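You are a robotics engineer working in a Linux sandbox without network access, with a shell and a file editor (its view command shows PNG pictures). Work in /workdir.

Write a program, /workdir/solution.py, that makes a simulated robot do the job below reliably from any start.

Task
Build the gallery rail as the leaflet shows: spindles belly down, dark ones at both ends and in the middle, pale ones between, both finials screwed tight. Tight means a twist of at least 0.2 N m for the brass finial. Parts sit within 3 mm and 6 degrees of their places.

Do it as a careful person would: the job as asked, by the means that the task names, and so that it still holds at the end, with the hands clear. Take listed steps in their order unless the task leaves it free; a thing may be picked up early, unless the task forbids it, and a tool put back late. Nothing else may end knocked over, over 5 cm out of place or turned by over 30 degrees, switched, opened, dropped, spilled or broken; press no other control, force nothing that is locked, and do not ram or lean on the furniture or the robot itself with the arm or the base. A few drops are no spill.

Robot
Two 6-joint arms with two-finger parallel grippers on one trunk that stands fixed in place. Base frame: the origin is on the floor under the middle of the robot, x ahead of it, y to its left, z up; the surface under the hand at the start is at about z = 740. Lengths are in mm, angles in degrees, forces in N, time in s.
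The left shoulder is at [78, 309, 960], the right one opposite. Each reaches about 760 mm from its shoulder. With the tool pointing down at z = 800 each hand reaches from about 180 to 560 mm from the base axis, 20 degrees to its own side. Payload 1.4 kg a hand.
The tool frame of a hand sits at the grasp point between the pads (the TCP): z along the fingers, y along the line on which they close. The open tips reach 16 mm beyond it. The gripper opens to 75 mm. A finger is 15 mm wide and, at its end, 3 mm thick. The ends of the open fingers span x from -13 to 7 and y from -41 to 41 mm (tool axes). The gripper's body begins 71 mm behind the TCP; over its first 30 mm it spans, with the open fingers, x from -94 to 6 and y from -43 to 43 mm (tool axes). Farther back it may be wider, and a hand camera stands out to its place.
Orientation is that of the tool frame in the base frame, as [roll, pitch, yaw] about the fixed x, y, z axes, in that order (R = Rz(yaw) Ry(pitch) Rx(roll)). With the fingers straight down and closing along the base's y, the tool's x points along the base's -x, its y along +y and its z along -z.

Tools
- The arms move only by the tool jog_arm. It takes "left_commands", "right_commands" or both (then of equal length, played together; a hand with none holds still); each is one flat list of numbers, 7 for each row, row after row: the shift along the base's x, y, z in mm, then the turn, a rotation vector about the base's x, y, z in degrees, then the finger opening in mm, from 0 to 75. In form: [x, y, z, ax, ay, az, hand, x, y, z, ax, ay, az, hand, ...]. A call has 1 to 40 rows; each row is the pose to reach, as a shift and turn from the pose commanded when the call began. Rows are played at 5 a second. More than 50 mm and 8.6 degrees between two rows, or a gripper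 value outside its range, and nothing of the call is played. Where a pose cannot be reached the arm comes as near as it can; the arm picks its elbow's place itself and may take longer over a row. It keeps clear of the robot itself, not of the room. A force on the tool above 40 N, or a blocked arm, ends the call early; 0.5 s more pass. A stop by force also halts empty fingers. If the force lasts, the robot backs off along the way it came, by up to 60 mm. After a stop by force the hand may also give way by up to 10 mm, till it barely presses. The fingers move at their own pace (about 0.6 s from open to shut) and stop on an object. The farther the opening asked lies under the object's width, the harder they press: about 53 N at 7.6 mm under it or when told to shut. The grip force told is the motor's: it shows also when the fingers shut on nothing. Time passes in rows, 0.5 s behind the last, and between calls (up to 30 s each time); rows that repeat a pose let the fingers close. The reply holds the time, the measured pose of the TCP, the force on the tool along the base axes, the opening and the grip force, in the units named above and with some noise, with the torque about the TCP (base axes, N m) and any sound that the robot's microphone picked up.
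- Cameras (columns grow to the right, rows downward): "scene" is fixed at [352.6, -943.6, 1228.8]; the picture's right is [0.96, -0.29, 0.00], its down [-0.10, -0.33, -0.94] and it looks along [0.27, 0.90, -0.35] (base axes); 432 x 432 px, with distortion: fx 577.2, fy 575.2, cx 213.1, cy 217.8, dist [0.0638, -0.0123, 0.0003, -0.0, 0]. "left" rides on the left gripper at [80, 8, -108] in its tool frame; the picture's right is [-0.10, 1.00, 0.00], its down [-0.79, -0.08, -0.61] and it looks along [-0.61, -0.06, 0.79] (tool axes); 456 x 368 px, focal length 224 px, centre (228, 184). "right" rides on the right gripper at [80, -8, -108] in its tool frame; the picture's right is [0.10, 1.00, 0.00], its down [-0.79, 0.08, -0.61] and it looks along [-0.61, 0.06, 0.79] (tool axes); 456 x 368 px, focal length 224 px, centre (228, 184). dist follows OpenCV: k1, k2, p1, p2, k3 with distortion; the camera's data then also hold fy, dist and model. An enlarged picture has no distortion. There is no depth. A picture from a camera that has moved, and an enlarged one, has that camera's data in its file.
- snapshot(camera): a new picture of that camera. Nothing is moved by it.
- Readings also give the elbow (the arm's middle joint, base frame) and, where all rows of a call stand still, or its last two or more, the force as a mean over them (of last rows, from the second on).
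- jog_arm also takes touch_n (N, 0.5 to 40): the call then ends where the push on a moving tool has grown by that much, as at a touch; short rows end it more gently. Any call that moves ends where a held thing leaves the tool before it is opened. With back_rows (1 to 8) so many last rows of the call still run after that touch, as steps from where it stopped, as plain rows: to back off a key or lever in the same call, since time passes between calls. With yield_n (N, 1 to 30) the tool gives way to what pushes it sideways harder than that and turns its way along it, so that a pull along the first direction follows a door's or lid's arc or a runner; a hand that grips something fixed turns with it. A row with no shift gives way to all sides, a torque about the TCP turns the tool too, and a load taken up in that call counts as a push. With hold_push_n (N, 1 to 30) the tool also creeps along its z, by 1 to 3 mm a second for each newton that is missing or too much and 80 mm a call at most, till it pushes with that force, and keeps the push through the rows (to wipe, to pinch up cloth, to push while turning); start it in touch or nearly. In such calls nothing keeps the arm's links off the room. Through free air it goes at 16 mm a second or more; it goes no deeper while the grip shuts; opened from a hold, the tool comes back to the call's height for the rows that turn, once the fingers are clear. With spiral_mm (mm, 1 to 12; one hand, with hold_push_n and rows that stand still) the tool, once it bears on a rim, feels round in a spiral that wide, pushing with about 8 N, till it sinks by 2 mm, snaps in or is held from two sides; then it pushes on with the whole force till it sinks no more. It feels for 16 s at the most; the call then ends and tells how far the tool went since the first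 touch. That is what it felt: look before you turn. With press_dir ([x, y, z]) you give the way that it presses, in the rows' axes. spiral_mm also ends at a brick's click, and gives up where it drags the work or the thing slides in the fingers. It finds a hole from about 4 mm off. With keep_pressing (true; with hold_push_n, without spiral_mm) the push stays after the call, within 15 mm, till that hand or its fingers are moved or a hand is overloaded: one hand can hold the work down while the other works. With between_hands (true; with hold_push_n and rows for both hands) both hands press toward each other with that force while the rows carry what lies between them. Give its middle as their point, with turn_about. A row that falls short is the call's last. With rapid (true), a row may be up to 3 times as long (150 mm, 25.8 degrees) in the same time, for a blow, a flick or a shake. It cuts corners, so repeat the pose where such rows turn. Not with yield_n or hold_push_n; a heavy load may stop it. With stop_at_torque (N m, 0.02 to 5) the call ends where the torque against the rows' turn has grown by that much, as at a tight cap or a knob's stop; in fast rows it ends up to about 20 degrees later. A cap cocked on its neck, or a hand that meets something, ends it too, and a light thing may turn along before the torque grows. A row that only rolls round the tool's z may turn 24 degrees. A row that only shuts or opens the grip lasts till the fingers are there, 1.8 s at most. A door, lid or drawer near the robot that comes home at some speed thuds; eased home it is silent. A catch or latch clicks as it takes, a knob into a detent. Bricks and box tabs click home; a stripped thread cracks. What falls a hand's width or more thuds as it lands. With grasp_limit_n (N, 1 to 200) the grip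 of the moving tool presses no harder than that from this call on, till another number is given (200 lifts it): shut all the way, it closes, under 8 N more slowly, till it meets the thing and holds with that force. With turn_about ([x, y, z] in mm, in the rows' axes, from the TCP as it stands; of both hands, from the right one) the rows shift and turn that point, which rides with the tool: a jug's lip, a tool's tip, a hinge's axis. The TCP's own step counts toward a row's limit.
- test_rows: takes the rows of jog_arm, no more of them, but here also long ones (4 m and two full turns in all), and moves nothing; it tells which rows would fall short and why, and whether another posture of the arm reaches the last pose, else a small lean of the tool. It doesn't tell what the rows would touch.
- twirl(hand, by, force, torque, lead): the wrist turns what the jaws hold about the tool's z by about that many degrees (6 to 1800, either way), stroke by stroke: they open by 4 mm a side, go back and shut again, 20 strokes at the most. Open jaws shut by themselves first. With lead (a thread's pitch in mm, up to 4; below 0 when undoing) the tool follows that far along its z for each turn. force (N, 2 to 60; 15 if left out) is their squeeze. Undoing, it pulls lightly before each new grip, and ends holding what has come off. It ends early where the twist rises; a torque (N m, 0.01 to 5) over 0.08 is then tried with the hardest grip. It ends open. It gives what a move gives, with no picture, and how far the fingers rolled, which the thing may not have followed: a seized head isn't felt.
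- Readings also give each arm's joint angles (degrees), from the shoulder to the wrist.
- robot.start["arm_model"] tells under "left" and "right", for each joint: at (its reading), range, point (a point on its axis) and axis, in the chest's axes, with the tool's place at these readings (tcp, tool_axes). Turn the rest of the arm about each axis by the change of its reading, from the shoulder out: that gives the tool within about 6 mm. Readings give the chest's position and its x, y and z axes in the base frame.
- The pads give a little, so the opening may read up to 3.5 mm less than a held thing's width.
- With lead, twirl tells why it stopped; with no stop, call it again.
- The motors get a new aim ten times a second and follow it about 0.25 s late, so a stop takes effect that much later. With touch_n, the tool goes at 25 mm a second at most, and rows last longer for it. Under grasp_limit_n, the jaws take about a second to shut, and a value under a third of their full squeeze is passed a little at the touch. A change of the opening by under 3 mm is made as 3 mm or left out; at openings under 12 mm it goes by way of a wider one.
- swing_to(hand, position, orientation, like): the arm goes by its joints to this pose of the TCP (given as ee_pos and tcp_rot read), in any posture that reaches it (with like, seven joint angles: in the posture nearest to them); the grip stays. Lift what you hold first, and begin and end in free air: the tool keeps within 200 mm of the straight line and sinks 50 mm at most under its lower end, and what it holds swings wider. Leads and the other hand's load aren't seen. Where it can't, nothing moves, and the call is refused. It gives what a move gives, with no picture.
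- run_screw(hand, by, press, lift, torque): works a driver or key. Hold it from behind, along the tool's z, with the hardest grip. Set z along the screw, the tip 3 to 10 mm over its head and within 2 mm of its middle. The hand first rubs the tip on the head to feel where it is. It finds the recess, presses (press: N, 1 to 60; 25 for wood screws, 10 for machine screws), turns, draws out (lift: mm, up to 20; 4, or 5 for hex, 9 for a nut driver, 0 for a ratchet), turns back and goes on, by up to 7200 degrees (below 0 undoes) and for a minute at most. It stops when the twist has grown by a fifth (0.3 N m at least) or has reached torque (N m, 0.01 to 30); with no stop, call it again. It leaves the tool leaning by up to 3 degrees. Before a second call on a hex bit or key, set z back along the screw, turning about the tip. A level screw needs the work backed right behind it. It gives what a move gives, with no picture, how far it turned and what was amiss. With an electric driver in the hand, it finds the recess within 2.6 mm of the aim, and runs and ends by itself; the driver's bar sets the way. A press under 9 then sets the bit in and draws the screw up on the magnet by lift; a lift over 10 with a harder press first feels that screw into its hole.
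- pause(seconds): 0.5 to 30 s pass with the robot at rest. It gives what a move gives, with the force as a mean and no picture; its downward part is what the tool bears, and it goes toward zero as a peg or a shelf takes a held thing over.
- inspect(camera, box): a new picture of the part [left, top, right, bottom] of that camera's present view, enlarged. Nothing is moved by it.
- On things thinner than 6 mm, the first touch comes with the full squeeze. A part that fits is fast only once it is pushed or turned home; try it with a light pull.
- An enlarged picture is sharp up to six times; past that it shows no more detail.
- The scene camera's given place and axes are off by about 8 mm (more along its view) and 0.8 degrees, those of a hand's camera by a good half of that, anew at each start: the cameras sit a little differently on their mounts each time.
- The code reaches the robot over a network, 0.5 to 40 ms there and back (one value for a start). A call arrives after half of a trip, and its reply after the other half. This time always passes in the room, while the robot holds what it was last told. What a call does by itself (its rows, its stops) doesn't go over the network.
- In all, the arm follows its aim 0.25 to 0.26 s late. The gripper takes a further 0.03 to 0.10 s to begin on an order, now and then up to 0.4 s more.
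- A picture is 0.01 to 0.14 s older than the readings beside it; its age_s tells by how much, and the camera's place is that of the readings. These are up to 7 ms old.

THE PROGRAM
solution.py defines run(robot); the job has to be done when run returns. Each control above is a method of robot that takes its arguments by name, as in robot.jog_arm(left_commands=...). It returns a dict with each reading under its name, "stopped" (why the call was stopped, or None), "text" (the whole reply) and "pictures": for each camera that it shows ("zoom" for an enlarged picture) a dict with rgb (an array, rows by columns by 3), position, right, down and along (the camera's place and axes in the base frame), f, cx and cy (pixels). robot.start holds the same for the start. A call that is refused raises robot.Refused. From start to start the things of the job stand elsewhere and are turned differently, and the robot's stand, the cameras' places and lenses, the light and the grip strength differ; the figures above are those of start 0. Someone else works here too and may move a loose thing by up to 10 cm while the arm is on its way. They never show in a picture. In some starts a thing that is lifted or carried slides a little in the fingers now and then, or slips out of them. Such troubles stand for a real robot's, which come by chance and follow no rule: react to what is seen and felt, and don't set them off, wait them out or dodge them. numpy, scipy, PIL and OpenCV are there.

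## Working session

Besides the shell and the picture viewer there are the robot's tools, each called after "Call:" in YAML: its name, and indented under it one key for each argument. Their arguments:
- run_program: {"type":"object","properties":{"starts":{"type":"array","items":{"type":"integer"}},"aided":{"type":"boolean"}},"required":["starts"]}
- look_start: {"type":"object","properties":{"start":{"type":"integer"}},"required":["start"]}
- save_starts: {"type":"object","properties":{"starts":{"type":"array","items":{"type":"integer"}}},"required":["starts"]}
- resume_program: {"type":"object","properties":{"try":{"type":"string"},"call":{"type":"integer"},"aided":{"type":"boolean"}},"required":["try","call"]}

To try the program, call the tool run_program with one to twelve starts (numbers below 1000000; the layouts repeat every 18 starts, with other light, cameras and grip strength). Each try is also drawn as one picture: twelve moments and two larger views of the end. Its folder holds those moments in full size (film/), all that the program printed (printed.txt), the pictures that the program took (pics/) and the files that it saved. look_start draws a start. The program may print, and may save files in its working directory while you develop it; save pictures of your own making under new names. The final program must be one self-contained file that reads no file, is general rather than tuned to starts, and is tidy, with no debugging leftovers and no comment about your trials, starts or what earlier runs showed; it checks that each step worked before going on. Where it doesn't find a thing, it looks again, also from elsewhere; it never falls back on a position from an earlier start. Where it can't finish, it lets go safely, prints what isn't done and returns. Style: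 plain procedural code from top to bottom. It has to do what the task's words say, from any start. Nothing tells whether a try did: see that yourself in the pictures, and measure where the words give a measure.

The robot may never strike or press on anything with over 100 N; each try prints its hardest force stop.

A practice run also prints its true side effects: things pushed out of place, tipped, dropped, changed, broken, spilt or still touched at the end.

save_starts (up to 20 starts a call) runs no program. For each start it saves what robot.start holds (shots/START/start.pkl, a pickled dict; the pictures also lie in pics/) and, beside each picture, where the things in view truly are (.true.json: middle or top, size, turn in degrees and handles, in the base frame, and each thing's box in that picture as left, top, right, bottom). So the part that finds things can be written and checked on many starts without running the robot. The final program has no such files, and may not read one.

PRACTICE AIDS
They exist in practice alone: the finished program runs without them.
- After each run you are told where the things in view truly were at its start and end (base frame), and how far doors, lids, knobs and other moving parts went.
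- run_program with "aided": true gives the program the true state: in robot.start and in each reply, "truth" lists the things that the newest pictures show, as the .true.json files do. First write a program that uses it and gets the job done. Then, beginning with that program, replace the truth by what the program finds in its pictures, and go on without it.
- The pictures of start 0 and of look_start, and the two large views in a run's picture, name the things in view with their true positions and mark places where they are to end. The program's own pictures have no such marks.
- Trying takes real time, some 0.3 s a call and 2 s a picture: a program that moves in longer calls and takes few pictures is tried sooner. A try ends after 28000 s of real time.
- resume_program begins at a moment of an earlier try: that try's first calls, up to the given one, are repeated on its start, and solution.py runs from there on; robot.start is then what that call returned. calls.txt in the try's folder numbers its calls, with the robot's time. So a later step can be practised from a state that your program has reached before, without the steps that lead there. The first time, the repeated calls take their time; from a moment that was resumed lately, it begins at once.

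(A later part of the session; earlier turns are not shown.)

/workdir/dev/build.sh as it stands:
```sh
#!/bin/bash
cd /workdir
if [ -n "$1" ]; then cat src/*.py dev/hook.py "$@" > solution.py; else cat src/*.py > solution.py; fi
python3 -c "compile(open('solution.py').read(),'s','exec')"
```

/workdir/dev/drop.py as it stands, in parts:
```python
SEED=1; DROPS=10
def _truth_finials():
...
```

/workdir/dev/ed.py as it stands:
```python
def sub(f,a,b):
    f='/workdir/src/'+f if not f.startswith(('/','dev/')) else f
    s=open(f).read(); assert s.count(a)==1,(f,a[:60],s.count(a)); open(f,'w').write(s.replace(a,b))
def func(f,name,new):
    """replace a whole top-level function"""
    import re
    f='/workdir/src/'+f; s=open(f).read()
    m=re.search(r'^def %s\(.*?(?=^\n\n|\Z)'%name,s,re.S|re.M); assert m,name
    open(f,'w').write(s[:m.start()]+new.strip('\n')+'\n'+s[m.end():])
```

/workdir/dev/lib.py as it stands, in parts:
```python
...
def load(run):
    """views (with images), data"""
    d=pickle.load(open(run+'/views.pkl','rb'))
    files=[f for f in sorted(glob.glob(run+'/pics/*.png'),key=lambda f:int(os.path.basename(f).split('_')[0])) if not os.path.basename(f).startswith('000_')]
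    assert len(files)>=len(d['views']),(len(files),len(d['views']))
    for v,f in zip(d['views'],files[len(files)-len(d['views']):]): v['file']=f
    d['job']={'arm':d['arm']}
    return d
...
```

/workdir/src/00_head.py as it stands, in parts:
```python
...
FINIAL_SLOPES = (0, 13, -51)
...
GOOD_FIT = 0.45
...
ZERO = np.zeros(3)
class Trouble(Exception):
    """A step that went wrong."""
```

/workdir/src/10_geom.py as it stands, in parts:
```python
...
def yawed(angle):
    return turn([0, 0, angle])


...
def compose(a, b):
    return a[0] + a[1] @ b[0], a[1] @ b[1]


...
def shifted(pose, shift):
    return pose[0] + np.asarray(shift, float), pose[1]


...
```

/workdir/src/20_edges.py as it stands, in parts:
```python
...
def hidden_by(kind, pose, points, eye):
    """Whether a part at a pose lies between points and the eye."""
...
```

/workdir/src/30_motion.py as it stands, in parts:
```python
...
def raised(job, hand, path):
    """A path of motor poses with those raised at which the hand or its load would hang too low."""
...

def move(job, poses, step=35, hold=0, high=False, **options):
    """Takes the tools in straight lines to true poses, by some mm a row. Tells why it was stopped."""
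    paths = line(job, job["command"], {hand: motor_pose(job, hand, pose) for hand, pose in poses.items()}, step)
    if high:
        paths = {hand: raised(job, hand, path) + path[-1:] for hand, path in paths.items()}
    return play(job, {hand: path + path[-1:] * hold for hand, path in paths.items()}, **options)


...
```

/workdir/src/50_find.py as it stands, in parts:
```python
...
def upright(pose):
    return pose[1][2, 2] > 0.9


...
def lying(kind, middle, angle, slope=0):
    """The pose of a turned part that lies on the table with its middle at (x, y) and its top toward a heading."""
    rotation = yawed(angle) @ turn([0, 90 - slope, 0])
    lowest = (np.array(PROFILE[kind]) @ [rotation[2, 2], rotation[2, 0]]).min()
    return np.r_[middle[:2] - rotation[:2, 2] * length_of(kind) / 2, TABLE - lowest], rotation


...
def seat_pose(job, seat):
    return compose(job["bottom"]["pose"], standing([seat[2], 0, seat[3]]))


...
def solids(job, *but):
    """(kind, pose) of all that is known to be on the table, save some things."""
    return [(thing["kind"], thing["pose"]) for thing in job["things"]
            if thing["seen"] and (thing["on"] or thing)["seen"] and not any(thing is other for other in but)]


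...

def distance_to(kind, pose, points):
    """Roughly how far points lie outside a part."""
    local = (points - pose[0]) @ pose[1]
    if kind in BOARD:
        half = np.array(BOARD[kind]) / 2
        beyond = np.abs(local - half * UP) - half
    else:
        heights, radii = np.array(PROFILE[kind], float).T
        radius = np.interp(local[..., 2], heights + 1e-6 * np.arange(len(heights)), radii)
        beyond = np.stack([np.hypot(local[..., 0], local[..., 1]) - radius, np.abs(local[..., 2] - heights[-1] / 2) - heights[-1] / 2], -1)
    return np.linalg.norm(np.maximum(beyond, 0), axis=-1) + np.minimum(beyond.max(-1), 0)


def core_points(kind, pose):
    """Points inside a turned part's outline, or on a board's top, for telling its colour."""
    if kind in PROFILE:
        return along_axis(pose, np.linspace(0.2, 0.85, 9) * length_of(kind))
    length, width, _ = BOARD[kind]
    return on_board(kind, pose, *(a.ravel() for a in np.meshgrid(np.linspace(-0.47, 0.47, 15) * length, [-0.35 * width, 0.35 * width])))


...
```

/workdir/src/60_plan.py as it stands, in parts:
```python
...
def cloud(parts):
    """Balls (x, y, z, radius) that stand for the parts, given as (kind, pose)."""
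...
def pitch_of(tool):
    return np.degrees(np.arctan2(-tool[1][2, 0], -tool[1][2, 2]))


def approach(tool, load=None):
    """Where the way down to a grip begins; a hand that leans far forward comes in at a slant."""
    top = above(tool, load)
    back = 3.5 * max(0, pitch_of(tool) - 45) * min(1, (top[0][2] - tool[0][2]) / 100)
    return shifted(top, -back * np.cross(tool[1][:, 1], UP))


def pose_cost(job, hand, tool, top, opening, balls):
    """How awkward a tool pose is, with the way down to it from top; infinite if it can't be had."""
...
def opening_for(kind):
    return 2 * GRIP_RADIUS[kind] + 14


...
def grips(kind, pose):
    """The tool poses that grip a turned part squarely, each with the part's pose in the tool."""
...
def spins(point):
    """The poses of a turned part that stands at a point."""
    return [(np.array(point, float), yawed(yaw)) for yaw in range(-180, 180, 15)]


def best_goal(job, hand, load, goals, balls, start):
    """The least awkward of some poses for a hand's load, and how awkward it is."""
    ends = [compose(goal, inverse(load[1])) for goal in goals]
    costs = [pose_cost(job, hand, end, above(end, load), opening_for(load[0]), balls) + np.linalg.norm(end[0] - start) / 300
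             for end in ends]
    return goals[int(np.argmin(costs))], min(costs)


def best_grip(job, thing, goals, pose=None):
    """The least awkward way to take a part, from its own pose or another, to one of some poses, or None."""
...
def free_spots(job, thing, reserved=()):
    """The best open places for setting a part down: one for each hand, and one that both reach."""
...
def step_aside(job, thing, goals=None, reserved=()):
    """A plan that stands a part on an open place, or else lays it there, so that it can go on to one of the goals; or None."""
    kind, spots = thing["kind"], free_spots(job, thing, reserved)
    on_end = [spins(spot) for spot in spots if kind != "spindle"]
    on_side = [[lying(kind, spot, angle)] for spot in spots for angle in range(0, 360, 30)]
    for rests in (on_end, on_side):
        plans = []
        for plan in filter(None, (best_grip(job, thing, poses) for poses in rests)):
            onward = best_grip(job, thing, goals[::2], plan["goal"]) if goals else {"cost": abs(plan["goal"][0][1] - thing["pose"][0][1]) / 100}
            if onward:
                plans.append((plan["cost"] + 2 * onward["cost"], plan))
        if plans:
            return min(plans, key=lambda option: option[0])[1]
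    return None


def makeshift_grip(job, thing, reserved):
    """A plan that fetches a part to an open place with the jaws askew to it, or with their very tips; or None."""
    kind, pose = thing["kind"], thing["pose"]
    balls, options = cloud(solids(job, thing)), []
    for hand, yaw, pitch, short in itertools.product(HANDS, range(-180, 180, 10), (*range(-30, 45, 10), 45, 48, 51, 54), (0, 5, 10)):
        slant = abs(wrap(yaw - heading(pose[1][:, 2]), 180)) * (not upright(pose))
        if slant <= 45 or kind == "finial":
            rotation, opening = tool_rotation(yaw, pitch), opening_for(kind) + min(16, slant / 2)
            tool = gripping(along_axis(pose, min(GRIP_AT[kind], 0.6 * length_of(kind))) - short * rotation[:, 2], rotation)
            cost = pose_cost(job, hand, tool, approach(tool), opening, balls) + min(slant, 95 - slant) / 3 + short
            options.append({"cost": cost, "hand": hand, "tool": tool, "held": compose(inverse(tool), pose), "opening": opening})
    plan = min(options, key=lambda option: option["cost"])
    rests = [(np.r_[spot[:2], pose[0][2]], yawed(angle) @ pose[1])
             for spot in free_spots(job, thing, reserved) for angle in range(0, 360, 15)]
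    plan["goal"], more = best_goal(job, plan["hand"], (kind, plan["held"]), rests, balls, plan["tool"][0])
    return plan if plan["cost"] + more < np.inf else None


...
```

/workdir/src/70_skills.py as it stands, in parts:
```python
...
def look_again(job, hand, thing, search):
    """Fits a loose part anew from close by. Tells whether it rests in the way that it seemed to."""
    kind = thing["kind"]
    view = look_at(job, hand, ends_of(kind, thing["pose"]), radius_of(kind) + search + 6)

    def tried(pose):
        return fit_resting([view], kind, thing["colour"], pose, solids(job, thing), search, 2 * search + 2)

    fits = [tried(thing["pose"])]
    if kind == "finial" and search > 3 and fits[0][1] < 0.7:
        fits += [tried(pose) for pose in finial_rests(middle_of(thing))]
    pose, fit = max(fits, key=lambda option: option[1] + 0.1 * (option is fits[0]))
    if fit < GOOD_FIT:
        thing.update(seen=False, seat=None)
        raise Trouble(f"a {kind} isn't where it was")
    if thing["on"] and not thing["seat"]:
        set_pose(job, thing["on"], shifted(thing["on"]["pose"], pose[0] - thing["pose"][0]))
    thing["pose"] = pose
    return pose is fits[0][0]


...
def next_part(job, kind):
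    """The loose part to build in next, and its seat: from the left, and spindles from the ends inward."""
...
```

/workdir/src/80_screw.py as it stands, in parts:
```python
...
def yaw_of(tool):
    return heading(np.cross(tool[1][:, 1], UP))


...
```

```bash
cd /workdir && cat > /tmp/e1.py <<'EOF'
exec(open('dev/ed.py').read())
sub('70_skills.py','''    if fit < GOOD_FIT:
        thing.update(seen=False, seat=None)
        raise Trouble(f"a {kind} isn't where it was")
''','''    if fit < GOOD_FIT:
        # A part that the gallery hides from here has to be taken on the earlier looks.
        if hidden_share(view, core_points(kind, thing["pose"]), solids(job, thing)) > 0.6:
            return True
        thing.update(seen=False, seat=None)
        raise Trouble(f"a {kind} isn't where it was")
''')
sub('50_find.py','''def distance_to(kind, pose, points):''','''def hidden_share(view, points, known):
    """The share of some points that the known things hide from a view."""
    return np.any([hidden_by(kind, pose, points, view["camera"][0]) for kind, pose in known], axis=0).mean()


def distance_to(kind, pose, points):''')
EOF
python3 /tmp/e1.py && sed -i 's/^SEED=1; DROPS=10/SEED=2; DROPS=8/' dev/drop.py && dev/build.sh dev/drop.py && echo ok
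```

```text
ok
```

```bash
cd /workdir && cat > /tmp/e1.py <<'EOF'
exec(open('dev/ed.py').read())
sub('70_skills.py','''        if hidden_share(view, core_points(kind, thing["pose"]), solids(job, thing)) > 0.6:
''','''        if job["top"]["seat"] and hidden_share(view, core_points(kind, thing["pose"]), solids(job, thing)) > 0.6:
''')
EOF
python3 /tmp/e1.py && dev/build.sh dev/drop.py && echo ok
```

```text
ok
```

Call:
resume_program:
  try: "042_start64"
  call: 1544

```text
start 64: the program ran to its end; ended at 2193 s after 241 calls; force stops 0; side effects: gallery finial1 is still touched; gallery finial1 was dropped, not set down; picture: runs/043_start64/film.png
truly, at the start (base frame, mm): bottom rail middle [572.0, 119.0, 798.0], turned -95.0 degrees; top rail middle [417.0, 97.0, 747.0], turned -95.0 degrees; end post middle [658.0, 475.0, 775.0], turned -123.0 degrees; end post middle [602.0, -350.0, 775.0], turned -3.0 degrees; dark spindle middle [369.0, 414.0, 797.0], turned -87.0 degrees; pale spindle middle [413.0, 417.0, 797.0], turned -87.0 degrees; pale spindle middle [441.0, -211.0, 797.0], turned -82.0 degrees; dark spindle middle [398.0, -217.0, 797.0], turned -82.0 degrees; dark spindle middle [457.0, 419.0, 797.0], turned -87.0 degrees; pale spindle middle [354.0, -223.0, 797.0], turned -82.0 degrees; pale spindle middle [501.0, 422.0, 797.0], turned -87.0 degrees; dark spindle middle [485.0, -204.0, 797.0], turned -82.0 degrees; brass finial middle [492.0, 485.0, 753.0], turned 19.0 degrees; brass finial middle [450.0, -323.0, 757.0], turned -99.0 degrees; spindle block middle [420.0, -214.0, 751.0], turned -82.0 degrees; spindle block middle [435.0, 418.0, 751.0], turned -87.0 degrees
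truly, at the end (base frame, mm): bottom rail middle [446.0, 98.0, 798.0], turned -89.0 degrees; top rail middle [446.0, 98.0, 837.0], turned -89.0 degrees; end post middle [445.0, 313.0, 795.0], turned -111.0 degrees; end post middle [448.0, -116.0, 795.0], turned 27.0 degrees; dark spindle middle [444.0, 265.0, 795.0], turned -102.0 degrees; pale spindle middle [445.0, 217.0, 795.0], turned -117.0 degrees; pale spindle middle [447.0, 26.0, 795.0], turned -53.0 degrees; dark spindle middle [448.0, -69.0, 795.0], turned -68.0 degrees; dark spindle middle [446.0, 122.0, 795.0], turned -133.0 degrees; pale spindle middle [447.0, -21.0, 795.0], turned -67.0 degrees; pale spindle middle [445.0, 170.0, 795.0], turned -118.0 degrees; dark spindle middle [446.0, 74.0, 795.0], turned -53.0 degrees; brass finial middle [444.0, 313.0, 861.0], turned 69.0 degrees; brass finial middle [447.0, -117.0, 937.0], turned -133.0 degrees; spindle block middle [419.0, -216.0, 751.0], turned -83.0 degrees; leaflet middle [773.0, 36.0, 873.0], turned -96.0 degrees
drop 0 True 3
drop 1 True 1
CRASH py", line 2200, in f
    r=getattr(s.r,n)(**k)
    return self._answer()
           ~~~~~~~~~~~~^^
Refused: row 15 steps farther than a row can; nothing moved
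```

```bash
cd /workdir; grep -vE "  fit |  thing (spindle|post|rod|block|top|bottom)|ease_up" runs/043_start64/out.txt | cut -c1-230 | head -90
```

```text
[ 1846 c1544 v0] restored /workdir/runs/042_start64/ck_1544.pkl
[ 1846 c1544 v0] WHERE (array([ 477., -123.,  758.]), 0, 90)
[ 1846 c1544 v0] > take ('right', 'finial', 'brass', '[ 477.1 -123.   771. ] yaw -10 pitch -0', '->', '[250.   0. 771.] yaw 65 pitch -0', np.float64(15.5))
[ 1863 c1547 v1] TROUBLE a finial isn't where it was @ look_again < take < set_aside < bring < run < <module>
[ 1863 c1547 v1] caught a finial isn't where it was
[ 1866 c1549 v1]     fingers {'left': 14.0, 'right': 54.0} [(array([268.9, 439.1, 995.3]), array([-0.2, -0.3,  0.1]), 14.0, 0.1), (array([ 471.3, -126. ,  868.9]), array([-0.3,  0. , -0.3]), 54.0, 0.1)]
[ 1869 c1552 v1]    < jog_arm None right hand out of reach, approached as far as the arm can: row 2 (row 2: joint 4 at its end (1 is at the shoulder); short by 14.0 mm and 5.0 degrees)
[ 1870 c1553 v1]    < jog_arm None right hand out of reach, approached as far as the arm can: row 1 (row 1: joint 4 at its end (1 is at the shoulder); short by 7.0 mm and 2.0 degrees)
[ 1870 c1554 v1]    < jog_arm None right hand out of reach, approached as far as the arm can: row 1 (row 1: joint 4 at its end (1 is at the shoulder); short by 8.0 mm and 0.0 degrees)
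[ 1871 c1555 v1]    < jog_arm None right hand out of reach, approached as far as the arm can: row 1 (row 1: joint 4 at its end (1 is at the shoulder); short by 7.0 mm and 0.0 degrees)
[ 1872 c1556 v1]    < jog_arm None right hand out of reach, approached as far as the arm can: row 1 (row 1: joint 4 at its end (1 is at the shoulder); short by 5.0 mm and 1.0 degrees)
[ 1933 c1601 v29]     resting find_in_seats finial brass fit 0.00
[ 1933 c1601 v29]   thing finial brass (array([239.1, 118.9, 752.5]), 'LYING -82', -82)  
[ 1933 c1601 v29]   thing finial brass (array([425.5, 306.4, 844. ]), 'up', 91)  done
[ 1933 c1601 v29] CHECKPOINT round 1601
[ 1933 c1601 v29] WHERE (array([241., 102., 752.]), -82, 0)
[ 1933 c1601 v29] > take ('left', 'finial', 'brass', '[242.2  96.1 759. ] yaw -82 pitch -15', '->', '[ 425.1 -119.   873. ] yaw -45 pitch 75', np.float64(11.0))
[ 1957 c1613 v31]     creep 2 True 7 1.3,0.3,13.1 0.3,0.8,7.8 0.7,0.7,4.7 -0.8,0.3,4.0 -1.2,0.9,2.5 -0.7,0.4,2.5 -0.1,-0.5,1.4 lag 2.8
[ 1958 c1614 v31]     fingers {'left': 0} [(array([241. ,  94.3, 760.4]), array([-0.1,  0. , -0.3]), 24.5, 58.3)]
[ 1960 c1618 v31]    < jog_arm stopped in row 7 (left hand): the held thing left the tool; the commanded pose is now the measured one stopped in row 7 (left hand): the held thing left the tool; the commanded pose is now the measur
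[ 1962 c1618 v31] TROUBLE a finial slipped out of the left hand @ check_loads < travel < take < bring < run < <module>
[ 1962 c1618 v31] caught a finial slipped out of the left hand
[ 1964 c1620 v31]     fingers {'left': 14.0, 'right': 14.0} [(array([239.7,  95.1, 867. ]), array([-0. ,  0.1,  0. ]), 14.0, 0.0), (array([ 266.8, -436.2,  992.4]), array([-0.2,  0. , -0.1]), 14.0, 0.1)]
[ 2019 c1665 v59]     resting find_in_seats finial brass fit 0.00
[ 2019 c1665 v59]   thing finial brass (array([232. , 139.1, 748.4]), 'LYING -88', -88)  
[ 2019 c1665 v59]   thing finial brass (array([426.9, 306.4, 844. ]), 'up', 90)  done
[ 2019 c1665 v59] CHECKPOINT round 1665
[ 2019 c1665 v59] WHERE (array([233., 122., 752.]), -88, 13)
[ 2019 c1665 v59] > take ('left', 'finial', 'brass', '[232.7 116.7 758.4] yaw -88 pitch -30', '->', '[ 426.7 -120.2  874.1] yaw -45 pitch 47', np.float64(13.7))
[ 2040 c1675 v61]     creep 2 True 6 0.3,1.8,11.6 -0.3,2.6,6.5 0.1,0.2,4.6 0.4,0.1,4.1 0.9,-0.5,2.1 1.0,-0.6,1.8 lag 1.4
[ 2041 c1676 v61]     fingers {'left': 0} [(array([233.7, 112.5, 760.2]), array([-0.6, -0. , -0.9]), 24.5, 58.3)]
[ 2054 c1684 v63]     sight foot [-3.4 -1.8 17.8] tilt [-0.8 -0.1] mouth [ 431.2 -120.5  854.3]
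[ 2054 c1684 v63] RESULT 0 True attempts 3 time 208
[ 2054 c1684 v63] DROP at [ 400.64 -187.19  925.48]
[ 2058 c1687 v63]    < jog_arm None heard: thud
[ 2059 c1687 v63]     fingers {'left': 50} [(array([ 401.3, -184.9,  922.2]), array([-0.1, -0.3,  0.4]), 50.5, 0.0)]
[ 2061 c1689 v63]     fingers {'left': 64.5, 'right': 14.0} [(array([ 401.3, -185.4,  923.2]), array([ 0. , -0.1,  0.1]), 64.5, 0.0), (array([ 302. , -290.6,  995.1]), array([-0.7,  0.3, -0.5]), 14.0, 0.1)]
[ 2119 c1734 v91]     resting find_in_seats finial brass fit 0.00
[ 2119 c1734 v91]   thing finial brass (array([ 402.1, -189.5,  748.4]), 'LYING 105', 105)  
[ 2119 c1734 v91]   thing finial brass (array([427.1, 305.9, 844. ]), 'up', 90)  done
[ 2119 c1734 v91] CHECKPOINT round 1734
[ 2119 c1734 v91] WHERE (array([ 398., -173.,  752.]), 105, 13)
[ 2119 c1734 v91] > take ('right', 'finial', 'brass', '[ 396.9 -169.7  758.5] yaw -80 pitch -0', '->', '[244.6 -19.7 758.5] yaw 70 pitch -0', np.float64(15.5))
[ 2138 c1745 v93]     creep 2 True 7 0.4,2.0,9.4 -0.4,1.0,5.8 -0.1,1.2,4.7 0.2,0.2,4.4 -0.8,-1.1,3.3 -1.6,-0.9,1.9 -0.9,-0.7,1.0 lag -3.2
[ 2139 c1746 v93]     fingers {'right': 0} [(array([ 395.8, -170.4,  759.5]), array([ 0.4,  0.2, -0. ]), 24.5, 58.0)]
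[ 2157 c1757 v93]     creep 1.5 True 5 -0.0,2.8,12.7 -1.8,1.2,6.2 -1.4,0.3,5.0 -0.4,-0.2,2.8 -0.7,-0.8,1.2 lag -4.3
[ 2159 c1760 v93]     fingers {'right': 40.5} [(array([243.2, -18.9, 759.9]), array([-0.2, -0.2, -0.9]), 40.5, 0.1)]
[ 2164 c1762 v93] > take ('right', 'finial', 'brass', '[243.4 -22.4 759.5] yaw 75 pitch 15', '->', '[ 431.  -129.7  874.3] yaw -75 pitch -62', np.float64(13.4))
[ 2176 c1773 v95]     creep 2 True 6 0.2,3.6,9.1 -0.0,1.8,6.5 0.4,-0.1,4.3 0.0,-0.8,3.8 0.1,-0.7,2.1 -0.2,-1.0,-0.7 lag -2.8
[ 2177 c1774 v95]     fingers {'right': 0} [(array([248.4, -23.4, 758.9]), array([-0.5,  0.5,  0.5]), 24.5, 58.3)]
[ 2191 c1783 v97]     sight foot [-2.3 -0.9 16.9] tilt [ 0.8 -0.7] mouth [ 431.1 -122.1  855.3]
[ 2191 c1783 v97] RESULT 1 True attempts 1 time 132
[ 2191 c1783 v97] DROP at [ 549.84 -143.29  954.2 ]
[ 2193 c1784 v97] Traceback (most recent call last):
  File "solution.py", line 2346, in run
    log('DROP at',pose[0]); fly(job,{hand:pose}); job.update(load={},carried=None); set_fingers(job,{hand:50})
                            ~~~^^^^^^^^^^^^^^^^^
  File "solution.py", line 603, in fly
    travel(job, poses, high=True)
    ~~~~~~^^^^^^^^^^^^^^^^^^^^^^^
  File "solution.py", line 573, in travel
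    stopped = move(job, poses, step, 1 + int(step / 8), high)
  File "solution.py", line 567, in move
    return play(job, {hand: path + path[-1:] * hold for hand, path in paths.items()}, **options)
  File "solution.py", line 2277, in play
    r=_play2(job,paths,**o)
  File "solution.py", line 2248, in play
    r=_play(job,paths,**o)
  File "solution.py", line 513, in play
    reply = note(job, job["robot"].jog_arm(**rows, **options))
                      ~~~~~~~~~~~~~~~~~~~~^^^^^^^^^^^^^^^^^^^
  File "solution.py", line 2200, in f
    r=getattr(s.r,n)(**k)
    return self._answer()
           ~~~~~~~~~~~~^^
Refused: row 15 steps farther than a row can; nothing moved
```

```bash
cd /workdir && cat > /tmp/e1.py <<'EOF'
exec(open('dev/ed.py').read())
sub('30_motion.py','''def move(job, poses, step=35, hold=0, high=False, **options):''','''def split_rows(job, paths):
    """The paths with their long rows split, so that the robot accepts them."""
    paths = {hand: [job["command"][hand]] + path for hand, path in paths.items()}
    lengths = np.max([np.linalg.norm(np.diff([p for p, _ in path], axis=0), axis=1) for path in paths.values()], axis=0)
    return {hand: [shifted(b, t * (a[0] - b[0])) for a, b, length in zip(path, path[1:], lengths)
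                   for t in np.linspace(1, 0, 2 + int(length / 48))[1:]] for hand, path in paths.items()}


def move(job, poses, step=35, hold=0, high=False, **options):''')
sub('30_motion.py','''        paths = {hand: raised(job, hand, path) + path[-1:] for hand, path in paths.items()}
''','''        paths = split_rows(job, {hand: raised(job, hand, path) + path[-1:] for hand, path in paths.items()})
''')
EOF
python3 /tmp/e1.py && sed -i 's/^SEED=2; DROPS=8/SEED=3; DROPS=10/' dev/drop.py && dev/build.sh dev/drop.py && echo ok
cat > dev/dr.sh <<'EOF'
#!/bin/bash
grep -E "WHERE|RESULT|DROP at|TROUBLE|> take|Error|Refused" /workdir/runs/$1/out.txt | sed -e "s/np.float64//; s/array//g; s/'finial', 'brass', //" | cut -c1-${W:-170}
EOF
chmod +x dev/dr.sh; grep CHECKPOINT runs/041_start71/out.txt | tail -5
```

```text
ok
[  834 c839 v180] CHECKPOINT round 839
[  902 c907 v190] CHECKPOINT finial 907
[ 1161 c1038 v192] CHECKPOINT tight 1038
[ 1259 c1118 v204] CHECKPOINT finial 1118
[ 1546 c1261 v206] CHECKPOINT tight 1261
```

Call:
resume_program:
  try: "041_start71"
  call: 1038

```text
start 71: the program ran to its end; ended at 2854 s after 1142 calls; force stops 0; side effects: gallery finial1 was dropped, not set down; picture: runs/044_start71/film.png
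truly, at the start (base frame, mm): bottom rail middle [552.0, -31.0, 798.0], turned -95.0 degrees; top rail middle [419.0, -43.0, 747.0], turned -88.0 degrees; end post middle [645.0, 76.0, 775.0], turned -135.0 degrees; end post middle [259.0, -303.0, 775.0], turned 174.0 degrees; dark spindle middle [401.0, 290.0, 797.0], turned -94.0 degrees; pale spindle middle [445.0, 287.0, 797.0], turned -94.0 degrees; pale spindle middle [538.0, -346.0, 797.0], turned -87.0 degrees; dark spindle middle [494.0, -348.0, 797.0], turned -87.0 degrees; dark spindle middle [489.0, 284.0, 797.0], turned -94.0 degrees; pale spindle middle [450.0, -350.0, 797.0], turned -87.0 degrees; pale spindle middle [533.0, 281.0, 797.0], turned -94.0 degrees; dark spindle middle [582.0, -344.0, 797.0], turned -87.0 degrees; brass finial middle [584.0, 383.0, 753.0], turned -80.0 degrees; brass finial middle [446.0, -428.0, 753.0], turned -64.0 degrees; spindle block middle [467.0, 286.0, 751.0], turned -94.0 degrees; spindle block middle [516.0, -347.0, 751.0], turned -87.0 degrees
truly, at the end (base frame, mm): bottom rail middle [429.0, -11.0, 798.0], turned -90.0 degrees; top rail middle [428.0, -11.0, 837.0], turned -90.0 degrees; end post middle [430.0, 204.0, 795.0], turned -128.0 degrees; end post middle [428.0, -226.0, 795.0], turned -98.0 degrees; dark spindle middle [430.0, 156.0, 795.0], turned -110.0 degrees; pale spindle middle [430.0, 109.0, 795.0], turned -124.0 degrees; pale spindle middle [428.0, -83.0, 795.0], turned -56.0 degrees; dark spindle middle [427.0, -178.0, 795.0], turned -75.0 degrees; dark spindle middle [429.0, 13.0, 795.0], turned -125.0 degrees; pale spindle middle [428.0, -130.0, 795.0], turned -58.0 degrees; pale spindle middle [430.0, 61.0, 795.0], turned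 -124.0 degrees; dark spindle middle [429.0, -35.0, 795.0], turned -57.0 degrees; brass finial middle [431.0, 204.0, 861.0], turned 56.0 degrees; brass finial middle [310.0, -456.0, 755.0], turned -108.0 degrees; spindle block middle [517.0, -350.0, 751.0], turned -85.0 degrees; spindle block middle [465.0, 285.0, 751.0], turned -94.0 degrees
drop 0 True 1
drop 1 True 1
drop 2 True 2
drop 3 False 4
```

```bash
cd /workdir && dev/dr.sh 044_start71
```

```text
[ 1161 c1038 v0] WHERE (([ 448., -425.,  752.]), -64, 0)
[ 1161 c1038 v0] > take ('right', '[ 450.7 -429.7  759.5] yaw -64 pitch 15', '->', '[ 327.8 -464.8  759.5] yaw -60 pitch 15', (2.7))
[ 1216 c1068 v2] > take ('right', '[ 327.3 -465.7  759. ] yaw -60 pitch -15', '->', '[ 424.  -226.2  873. ] yaw 15 pitch 75', (11.0))
[ 1242 c1090 v6] RESULT 0 True attempts 1 time 81
[ 1242 c1090 v6] DROP at [ 353.13 -276.59  928.38]
[ 1306 c1140 v34] WHERE (([ 380., -407.,  752.]), -169, 13)
[ 1306 c1140 v34] > take ('right', '[ 375.2 -407.7  758.7] yaw 11 pitch 40', '->', '[ 429.8 -226.6  874.2] yaw -75 pitch -37', (12.4))
[ 1341 c1162 v38] RESULT 1 True attempts 1 time 94
[ 1341 c1162 v38] DROP at [ 546.34 -349.85  922.37]
[ 1406 c1214 v66] WHERE (([ 400., -305.,  755.]), 41, -51)
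[ 1406 c1214 v66] > take ('right', '[ 401.5 -304.   758.5] yaw -50 pitch -0', '->', '[ 332.4 -449.   758.5] yaw -35 pitch -0', (4.5))
[ 1453 c1242 v68] > take ('right', '[ 333.9 -448.3  758.7] yaw 56 pitch -25', '->', '[ 324.7 -459.5  757.4] yaw -60 pitch 26', (8.4))
[ 1470 c1245 v69] TROUBLE a finial isn't where it was @ look_again < take < set_aside < bring < run < <module>
[ 1529 c1292 v97] WHERE (([ 310., -470.,  752.]), 53, 13)
[ 1529 c1292 v97] > take ('right', '[ 313.  -466.   758.5] yaw 53 pitch -0', '->', '[ 423.4 -222.4  874.1] yaw 15 pitch 77', (10.7))
[ 1563 c1313 v101] RESULT 2 True attempts 2 time 216
[ 1563 c1313 v101] DROP at [ 355.41 -316.4   929.63]
[ 1624 c1362 v129] WHERE (([ 410., -310.,  755.]), -120, -51)
[ 1624 c1362 v129] > take ('right', '[ 409.3 -311.6  759. ] yaw -30 pitch -10', '->', '[ 318.3 -471.4  759. ] yaw -30 pitch -10', (5.0))
[ 1669 c1391 v131] > take ('right', '[ 318.5 -472.8  758. ] yaw -120 pitch -35', '->', '[ 325.  -460.   756.9] yaw -60 pitch 16', (8.4))
[ 1689 c1394 v132] > take ('right', '[ 325.6 -474.   759.3] yaw 0 pitch 10', '->', '[ 313.2 -454.   759.3] yaw -30 pitch 10', (2.3))
[ 1740 c1424 v134] > take ('right', '[ 313.4 -454.2  759.3] yaw -30 pitch 10', '->', '[ 313.2 -454.   759.3] yaw -30 pitch 10', (1.5))
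[ 1784 c1454 v136] > take ('right', '[ 313.7 -454.8  759.3] yaw -30 pitch 10', '->', '[ 313.2 -454.   759.3] yaw -30 pitch 10', (1.5))
[ 1828 c1484 v138] > take ('right', '[ 312.5 -454.4  759.3] yaw -30 pitch 10', '->', '[ 313.2 -454.   759.3] yaw -30 pitch 10', (1.5))
[ 1874 c1514 v140] TROUBLE no grip on a finial suits its seat @ bring < run < <module> < _run_code < _run_module_as_main
[ 1930 c1560 v168] WHERE (([ 314., -455.,  755.]), 152, -51)
[ 1930 c1560 v168] > take ('right', '[ 311.7 -453.5  759.3] yaw -30 pitch 10', '->', '[ 313.3 -453.9  759.3] yaw -30 pitch 10', (1.3))
[ 1980 c1591 v170] > take ('right', '[ 312.2 -453.6  759.3] yaw -30 pitch 10', '->', '[ 313.3 -453.9  759.3] yaw -30 pitch 10', (1.3))
[ 2025 c1622 v172] > take ('right', '[ 312.4 -453.5  759.3] yaw -30 pitch 10', '->', '[ 313.3 -453.9  759.3] yaw -30 pitch 10', (1.3))
[ 2068 c1651 v174] > take ('right', '[ 313.8 -454.6  759.3] yaw -30 pitch 10', '->', '[ 313.3 -453.9  759.3] yaw -30 pitch 10', (1.3))
[ 2111 c1678 v176] > take ('right', '[ 312.4 -453.4  759.3] yaw -30 pitch 10', '->', '[ 313.3 -453.9  759.3] yaw -30 pitch 10', (1.3))
[ 2156 c1708 v178] > take ('right', '[ 312.7 -453.6  759.3] yaw -30 pitch 10', '->', '[ 313.3 -453.9  759.3] yaw -30 pitch 10', (1.3))
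[ 2200 c1737 v180] TROUBLE no grip on a finial suits its seat @ bring < run < <module> < _run_code < _run_module_as_main
[ 2254 c1783 v208] WHERE (([ 310., -451.,  755.]), 155, -51)
[ 2254 c1783 v208] > take ('right', '[ 307.9 -450.5  759.3] yaw -30 pitch 10', '->', '[ 313.  -454.4  759.3] yaw -30 pitch 10', (2.1))
[ 2304 c1814 v210] > take ('right', '[ 313.3 -455.1  759.3] yaw -30 pitch 10', '->', '[ 313.  -454.4  759.3] yaw -30 pitch 10', (2.1))
[ 2349 c1843 v212] > take ('right', '[ 313.1 -454.6  759.3] yaw -30 pitch 10', '->', '[ 313.  -454.4  759.3] yaw -30 pitch 10', (2.1))
[ 2391 c1870 v214] > take ('right', '[ 312.  -454.6  759.3] yaw -30 pitch 10', '->', '[ 313.  -454.4  759.3] yaw -30 pitch 10', (2.1))
[ 2433 c1898 v216] > take ('right', '[ 313.5 -454.4  759.3] yaw -30 pitch 10', '->', '[ 313.  -454.4  759.3] yaw -30 pitch 10', (2.1))
[ 2477 c1927 v218] > take ('right', '[ 313.1 -454.4  759.3] yaw -30 pitch 10', '->', '[ 313.  -454.4  759.3] yaw -30 pitch 10', (2.1))
[ 2521 c1955 v220] TROUBLE no grip on a finial suits its seat @ bring < run < <module> < _run_code < _run_module_as_main
[ 2577 c2001 v248] WHERE (([ 312., -452.,  755.]), 155, -51)
[ 2577 c2001 v248] > take ('right', '[ 309.9 -451.2  759.3] yaw -30 pitch 10', '->', '[ 313.  -454.4  759.3] yaw -30 pitch 10', (2.2))
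[ 2629 c2031 v250] > take ('right', '[ 312.7 -453.8  759.3] yaw -30 pitch 10', '->', '[ 313.  -454.4  759.3] yaw -30 pitch 10', (2.2))
[ 2675 c2061 v252] > take ('right', '[ 312.1 -454.6  759.3] yaw -30 pitch 10', '->', '[ 313.  -454.4  759.3] yaw -30 pitch 10', (2.2))
[ 2720 c2091 v254] > take ('right', '[ 312.2 -454.3  759.3] yaw -30 pitch 10', '->', '[ 313.  -454.4  759.3] yaw -30 pitch 10', (2.2))
[ 2763 c2119 v256] > take ('right', '[ 313.2 -454.4  759.3] yaw -30 pitch 10', '->', '[ 313.  -454.4  759.3] yaw -30 pitch 10', (2.2))
[ 2810 c2150 v258] > take ('right', '[ 312.8 -454.7  759.3] yaw -30 pitch 10', '->', '[ 313.  -454.4  759.3] yaw -30 pitch 10', (2.2))
[ 2854 c2180 v260] TROUBLE no grip on a finial suits its seat @ bring < run < <module> < _run_code < _run_module_as_main
[ 2854 c2180 v260] RESULT 3 False attempts 4 time 1285
```

```bash
cd /workdir && cat dev/s5.py | head -40; cat > dev/s6.py <<'EOF'
import pickle,sys,time
exec(''.join(open(f).read() for f in sorted(__import__('glob').glob('src/*.py'))))
np.set_printoptions(precision=1,suppress=True,linewidth=200)
job=pickle.load(open('runs/044_start71/ck_1560.pkl','rb'))
thing,seat=next_part(job,'finial'); goals=spins(seat_pose(job,seat)[0])
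print(thing['pose'][0],seat)
balls=cloud(solids(job,thing))
for tool,held in grips('finial',thing['pose']):
    c=pose_cost(job,'right',tool,approach(tool,('finial',held)),opening_for('finial'),balls)
    if c<np.inf: print(round(yaw_of(tool)),round(pitch_of(tool)),round(c,1),tool[0])
spots=free_spots(job,thing); print(spots)
for spot in spots:
  for angle in range(0,360,30):
    p=best_grip(job,thing,[lying('finial',spot,angle)])
    if p:
        o=best_grip(job,thing,goals[::2],p['goal']); print(spot,angle,round(p['cost'],1),o and round(o['cost'],1))
EOF
python3 dev/s6.py
```

```text
exec(open('dev/lib.py').read())
from multiprocessing import Pool
job=pickle.load(open('runs/041_start72/ck_1074.pkl','rb'))
thing=[t for t in job['things'] if t['kind']=='finial' and not t['seat']][0]
print([(k,p[0].round(),round(heading(p[1][:,0]))) for k,p in solids(job,thing) if k in BOARD])
def ok(a):
    x,y,h,s=a
    pose=thing['pose']=lying('finial',np.array([x,y]),h,s)
    if min((distance_to(k,p,cloud([('finial',pose)])[:,:3])-cloud([('finial',pose)])[:,3]).min() for k,p in solids(job,thing))<0: return '#'
    balls=cloud(solids(job,thing))
    if any(pose_cost(job,hand,tool,approach(tool,('finial',held)),40,balls)<np.inf for hand in HANDS for tool,held in grips('finial',pose)): return '.'
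    return 'm' if makeshift_grip(job,thing,()) else 'X'
t=time.time(); print(ok((727,-316,157,13)),time.time()-t)
Y=(-500,-420,-352,-262,-180,-60,60)
print('    ',*['%-5d'%y for y in Y])
with Pool(2) as p:
  for x in (190,230,280,340,380,395,476,490,510,540,580,630,680,710,740):
    print(x,'',*[''.join(p.map(ok,[(x,y,h,s) for h,s in ((0,13),(45,13),(90,13),(150,13),(0,90))])) for y in Y],flush=True)
[ 323.4 -459.6  768.8] ('finial', 'brass', -215.0, 110.0, 5.0)
-28 -20 8.3 [ 310.6 -452.9  758.9]
-28 -15 3.1 [ 310.6 -452.9  759. ]
-28 -10 2.6 [ 310.6 -452.9  759. ]
-28 -5 2.1 [ 310.6 -452.9  758.8]
-28 0 1.6 [ 310.6 -452.9  758.5]
-28 5 1.1 [ 310.6 -452.9  759. ]
-28 10 0.6 [ 310.6 -452.9  759.3]
-28 15 0.1 [ 310.6 -452.9  759.5]
-28 20 5.5 [ 310.6 -452.9  759.6]
[array([325., 460., 740.]), array([ 325., -460.,  740.]), array([250.,   0., 740.])]
```

```bash
cd /workdir && cat > /tmp/e1.py <<'EOF'
exec(open('dev/ed.py').read())
sub('60_plan.py','''    on_side = [[lying(kind, spot, angle)] for spot in spots for angle in range(0, 360, 30)]
''','''    on_side = [[compose(lying(kind, spot, angle), (ZERO, yawed(roll))) for roll in (0, 180)]
               for spot in spots for angle in range(0, 360, 30)]
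''')
EOF
python3 /tmp/e1.py; cat > dev/s6.py <<'EOF'
exec(open('dev/lib.py').read())
from multiprocessing import Pool
job=pickle.load(open('runs/044_start71/ck_1560.pkl','rb'))
thing,seat=next_part(job,'finial'); goals=spins(seat_pose(job,seat)[0])
spots=free_spots(job,thing)
def ok(a):
    spot,h,s=a
    thing['pose']=lying('finial',spot,h,s); t=time.time()
    if best_grip(job,thing,goals): return 'D'
    p=step_aside(job,thing,goals)
    return '%s%.0f'%('X' if not p else 'u' if upright(p['goal']) else 'l',time.time()-t)
with Pool(2) as p:
  for spot in spots:
    for s in FINIAL_SLOPES:
        print(spot,s,*p.map(ok,[(spot,h,s) for h in range(0,360,30)]),flush=True)
EOF
time python3 dev/s6.py; nproc
```

```text
[325. 460. 740.] 0 D D D D D D l12 l15 l16 D D D
[325. 460. 740.] 13 D D D D D D l14 l14 u4 D D D
[325. 460. 740.] -51 l12 l11 l11 l12 l18 l17 l11 l13 l13 l18 l18 l12
[ 325. -460.  740.] 0 D D D D D D D D D D D D
[ 325. -460.  740.] 13 D D D D D D D D D D D D
[ 325. -460.  740.] -51 l13 l14 l19 l22 l18 l14 l14 l20 l21 l13 l12 l12
[250.   0. 740.] 0 D D D D l23 l20 l19 l19 l24 D D D
[250.   0. 740.] 13 D D D D D l20 l19 l18 D D D D
[250.   0. 740.] -51 l15 l17 l21 l23 X8 X6 X6 X5 X8 l24 l23 l18
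2
real	7m42.751s
user	13m35.287s
sys	0m1.897s
```

```bash
cd /workdir && cat > /tmp/e1.py <<'EOF'
exec(open('dev/ed.py').read())
sub('60_plan.py','''    plan["goal"], more = best_goal(job, plan["hand"], (kind, plan["held"]), rests, balls, plan["tool"][0])
    return plan if plan["cost"] + more < np.inf else None
''','''    # A part whose top points away from the robot is the easiest to stand up.
    for choice in ([rest for rest in rests if upright(rest) or rest[1][0, 2] > 0.3], rests):
        plan["goal"], more = best_goal(job, plan["hand"], (kind, plan["held"]), choice, balls, plan["tool"][0])
        if plan["cost"] + more < np.inf:
            return plan
    return None
''')
EOF
python3 /tmp/e1.py; sed -i 's/^SEED=3; DROPS=10/SEED=4; DROPS=7/' dev/drop.py && dev/build.sh dev/drop.py && echo ok
```

```text
ok
```

Call:
resume_program:
  try: "044_start71"
  call: 1560

```text
start 71: the program ran to its end; ended at 2883 s after 647 calls; force stops 0; side effects: gallery finial1 was dropped, not set down; picture: runs/045_start71/film.png
truly, at the start (base frame, mm): bottom rail middle [552.0, -31.0, 798.0], turned -95.0 degrees; top rail middle [419.0, -43.0, 747.0], turned -88.0 degrees; end post middle [645.0, 76.0, 775.0], turned -135.0 degrees; end post middle [259.0, -303.0, 775.0], turned 174.0 degrees; dark spindle middle [401.0, 290.0, 797.0], turned -94.0 degrees; pale spindle middle [445.0, 287.0, 797.0], turned -94.0 degrees; pale spindle middle [538.0, -346.0, 797.0], turned -87.0 degrees; dark spindle middle [494.0, -348.0, 797.0], turned -87.0 degrees; dark spindle middle [489.0, 284.0, 797.0], turned -94.0 degrees; pale spindle middle [450.0, -350.0, 797.0], turned -87.0 degrees; pale spindle middle [533.0, 281.0, 797.0], turned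 -94.0 degrees; dark spindle middle [582.0, -344.0, 797.0], turned -87.0 degrees; brass finial middle [584.0, 383.0, 753.0], turned -80.0 degrees; brass finial middle [446.0, -428.0, 753.0], turned -64.0 degrees; spindle block middle [467.0, 286.0, 751.0], turned -94.0 degrees; spindle block middle [516.0, -347.0, 751.0], turned -87.0 degrees
truly, at the end (base frame, mm): bottom rail middle [429.0, -10.0, 798.0], turned -90.0 degrees; top rail middle [428.0, -11.0, 837.0], turned -90.0 degrees; end post middle [430.0, 204.0, 795.0], turned -128.0 degrees; end post middle [428.0, -226.0, 795.0], turned -98.0 degrees; dark spindle middle [430.0, 156.0, 795.0], turned -110.0 degrees; pale spindle middle [430.0, 109.0, 795.0], turned -124.0 degrees; pale spindle middle [428.0, -82.0, 795.0], turned -56.0 degrees; dark spindle middle [427.0, -178.0, 795.0], turned -75.0 degrees; dark spindle middle [429.0, 13.0, 795.0], turned -125.0 degrees; pale spindle middle [428.0, -130.0, 795.0], turned -58.0 degrees; pale spindle middle [429.0, 61.0, 795.0], turned -124.0 degrees; dark spindle middle [429.0, -34.0, 795.0], turned -57.0 degrees; brass finial middle [431.0, 204.0, 861.0], turned 56.0 degrees; brass finial middle [574.0, -345.0, 775.0], turned -125.0 degrees; spindle block middle [523.0, -366.0, 751.0], turned -81.0 degrees; spindle block middle [465.0, 285.0, 751.0], turned -94.0 degrees
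drop 0 True 1
drop 1 True 1
drop 2 True 1
drop 3 True 1
drop 4 True 1
drop 5 False 4
```

```bash
cd /workdir && dev/dr.sh 045_start71; grep "thing block" runs/045_start71/out.txt | grep -- "-3[0-9][0-9]" | cut -c1-110
```

```text
[ 1930 c1560 v0] WHERE (([ 314., -455.,  755.]), 152, -51)
[ 1930 c1560 v0] > take ('right', '[ 310.6 -452.9  759.5] yaw -28 pitch 15', '->', '[ 325.  -458.9  757.9] yaw 90 pitch -36', (8.6))
[ 1979 c1589 v2] > take ('right', '[ 326.  -466.2  759. ] yaw -90 pitch -15', '->', '[ 421.9 -223.9  873. ] yaw 15 pitch 75', (11.6))
[ 2010 c1610 v6] RESULT 0 True attempts 1 time 80
[ 2010 c1610 v6] DROP at [ 584.63 -334.69  926.39]
[ 2072 c1659 v34] WHERE (([ 662., -306.,  752.]), -165, 0)
[ 2072 c1659 v34] > take ('right', '[ 656.7 -307.3  759.1] yaw 15 pitch 35', '->', '[250.   -5.5 759.1] yaw 90 pitch 35', (15.7))
[ 2136 c1688 v36] > take ('left', '[250.4  -4.1 759. ] yaw -90 pitch -15', '->', '[ 424.8 -216.4  873. ] yaw -60 pitch 75', (11.9))
[ 2169 c1710 v40] RESULT 1 True attempts 1 time 153
[ 2169 c1710 v40] DROP at [ 593.59 -239.79  925.81]
[ 2231 c1760 v68] WHERE (([ 651., -189.,  752.]), -94, 13)
[ 2231 c1760 v68] > take ('right', '[ 650.9 -192.5  758.2] yaw 0 pitch 45', '->', '[269.4  -6.5 758.2] yaw 75 pitch 45', (6.3))
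[ 2298 c1793 v70] > take ('left', '[274.9  -4.1 758.8] yaw -19 pitch -5', '->', '[ 426.3 -217.3  874.2] yaw -60 pitch 72', (9.8))
[ 2329 c1814 v74] RESULT 2 True attempts 1 time 155
[ 2329 c1814 v74] DROP at [ 493.99 -304.48  928.3 ]
[ 2392 c1864 v102] WHERE (([ 532., -288.,  752.]), 136, 13)
[ 2392 c1864 v102] > take ('right', '[ 530.  -285.2  759.6] yaw 50 pitch 20', '->', '[ 335.  -442.2  759.6] yaw -25 pitch 20', (5.2))
[ 2448 c1893 v104] > take ('right', '[ 336.1 -440.4  758.5] yaw 61 pitch -0', '->', '[ 424.7 -222.6  874.1] yaw 15 pitch 77', (10.6))
[ 2456 c1896 v105] > take ('right', '[ 336.9 -434.4  759. ] yaw 66 pitch -15', '->', '[ 423.1 -223.1  873. ] yaw 15 pitch 75', (12.3))
[ 2484 c1916 v109] RESULT 3 True attempts 1 time 149
[ 2484 c1916 v109] DROP at [ 546.51 -259.77  928.06]
[ 2550 c1966 v137] WHERE (([ 564., -249.,  752.]), 9, 13)
[ 2550 c1966 v137] > take ('right', '[ 567.2 -248.8  759.6] yaw 20 pitch 20', '->', '[ 341.5 -472.1  759.6] yaw -25 pitch 20', (5.1))
[ 2609 c1997 v139] > take ('right', '[ 342.1 -473.2  758.8] yaw -36 pitch -5', '->', '[ 423.  -223.3  874.2] yaw 15 pitch 72', (9.0))
[ 2633 c2017 v143] RESULT 4 True attempts 1 time 144
[ 2633 c2017 v143] DROP at [ 565.34 -341.64  927.89]
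[ 2696 c2066 v171] TROUBLE a finial is missing @ next_part < run < <module> < _run_code < _run_module_as_main
[ 2759 c2113 v199] TROUBLE a finial is missing @ next_part < run < <module> < _run_code < _run_module_as_main
[ 2820 c2160 v227] TROUBLE a finial is missing @ next_part < run < <module> < _run_code < _run_module_as_main
[ 2883 c2207 v255] TROUBLE a finial is missing @ next_part < run < <module> < _run_code < _run_module_as_main
[ 2883 c2207 v255] RESULT 5 False attempts 4 time 244
[ 2072 c1659 v34]   thing block tan (array([ 519.4, -345.9,  740. ]), 'up', 5)  
[ 2231 c1760 v68]   thing block tan (array([ 519.3, -345.4,  740. ]), 'up', 5)  
[ 2392 c1864 v102]   thing block tan (array([ 525.4, -362. ,  740. ]), 'up', 9)  
[ 2550 c1966 v137]   thing block tan (array([ 525.3, -362.4,  740. ]), 'up', 9)  
[ 2696 c2066 v171]   thing block tan (array([ 525.3, -362.2,  740. ]), 'up', 9)  
[ 2759 c2113 v199]   thing block tan (array([ 524.5, -361. ,  740. ]), 'up', 9)  
[ 2820 c2160 v227]   thing block tan (array([ 525.7, -362.3,  740. ]), 'up', 9)  
[ 2883 c2207 v255]   thing block tan (array([ 525.7, -363.3,  740. ]), 'up', 9)  
```

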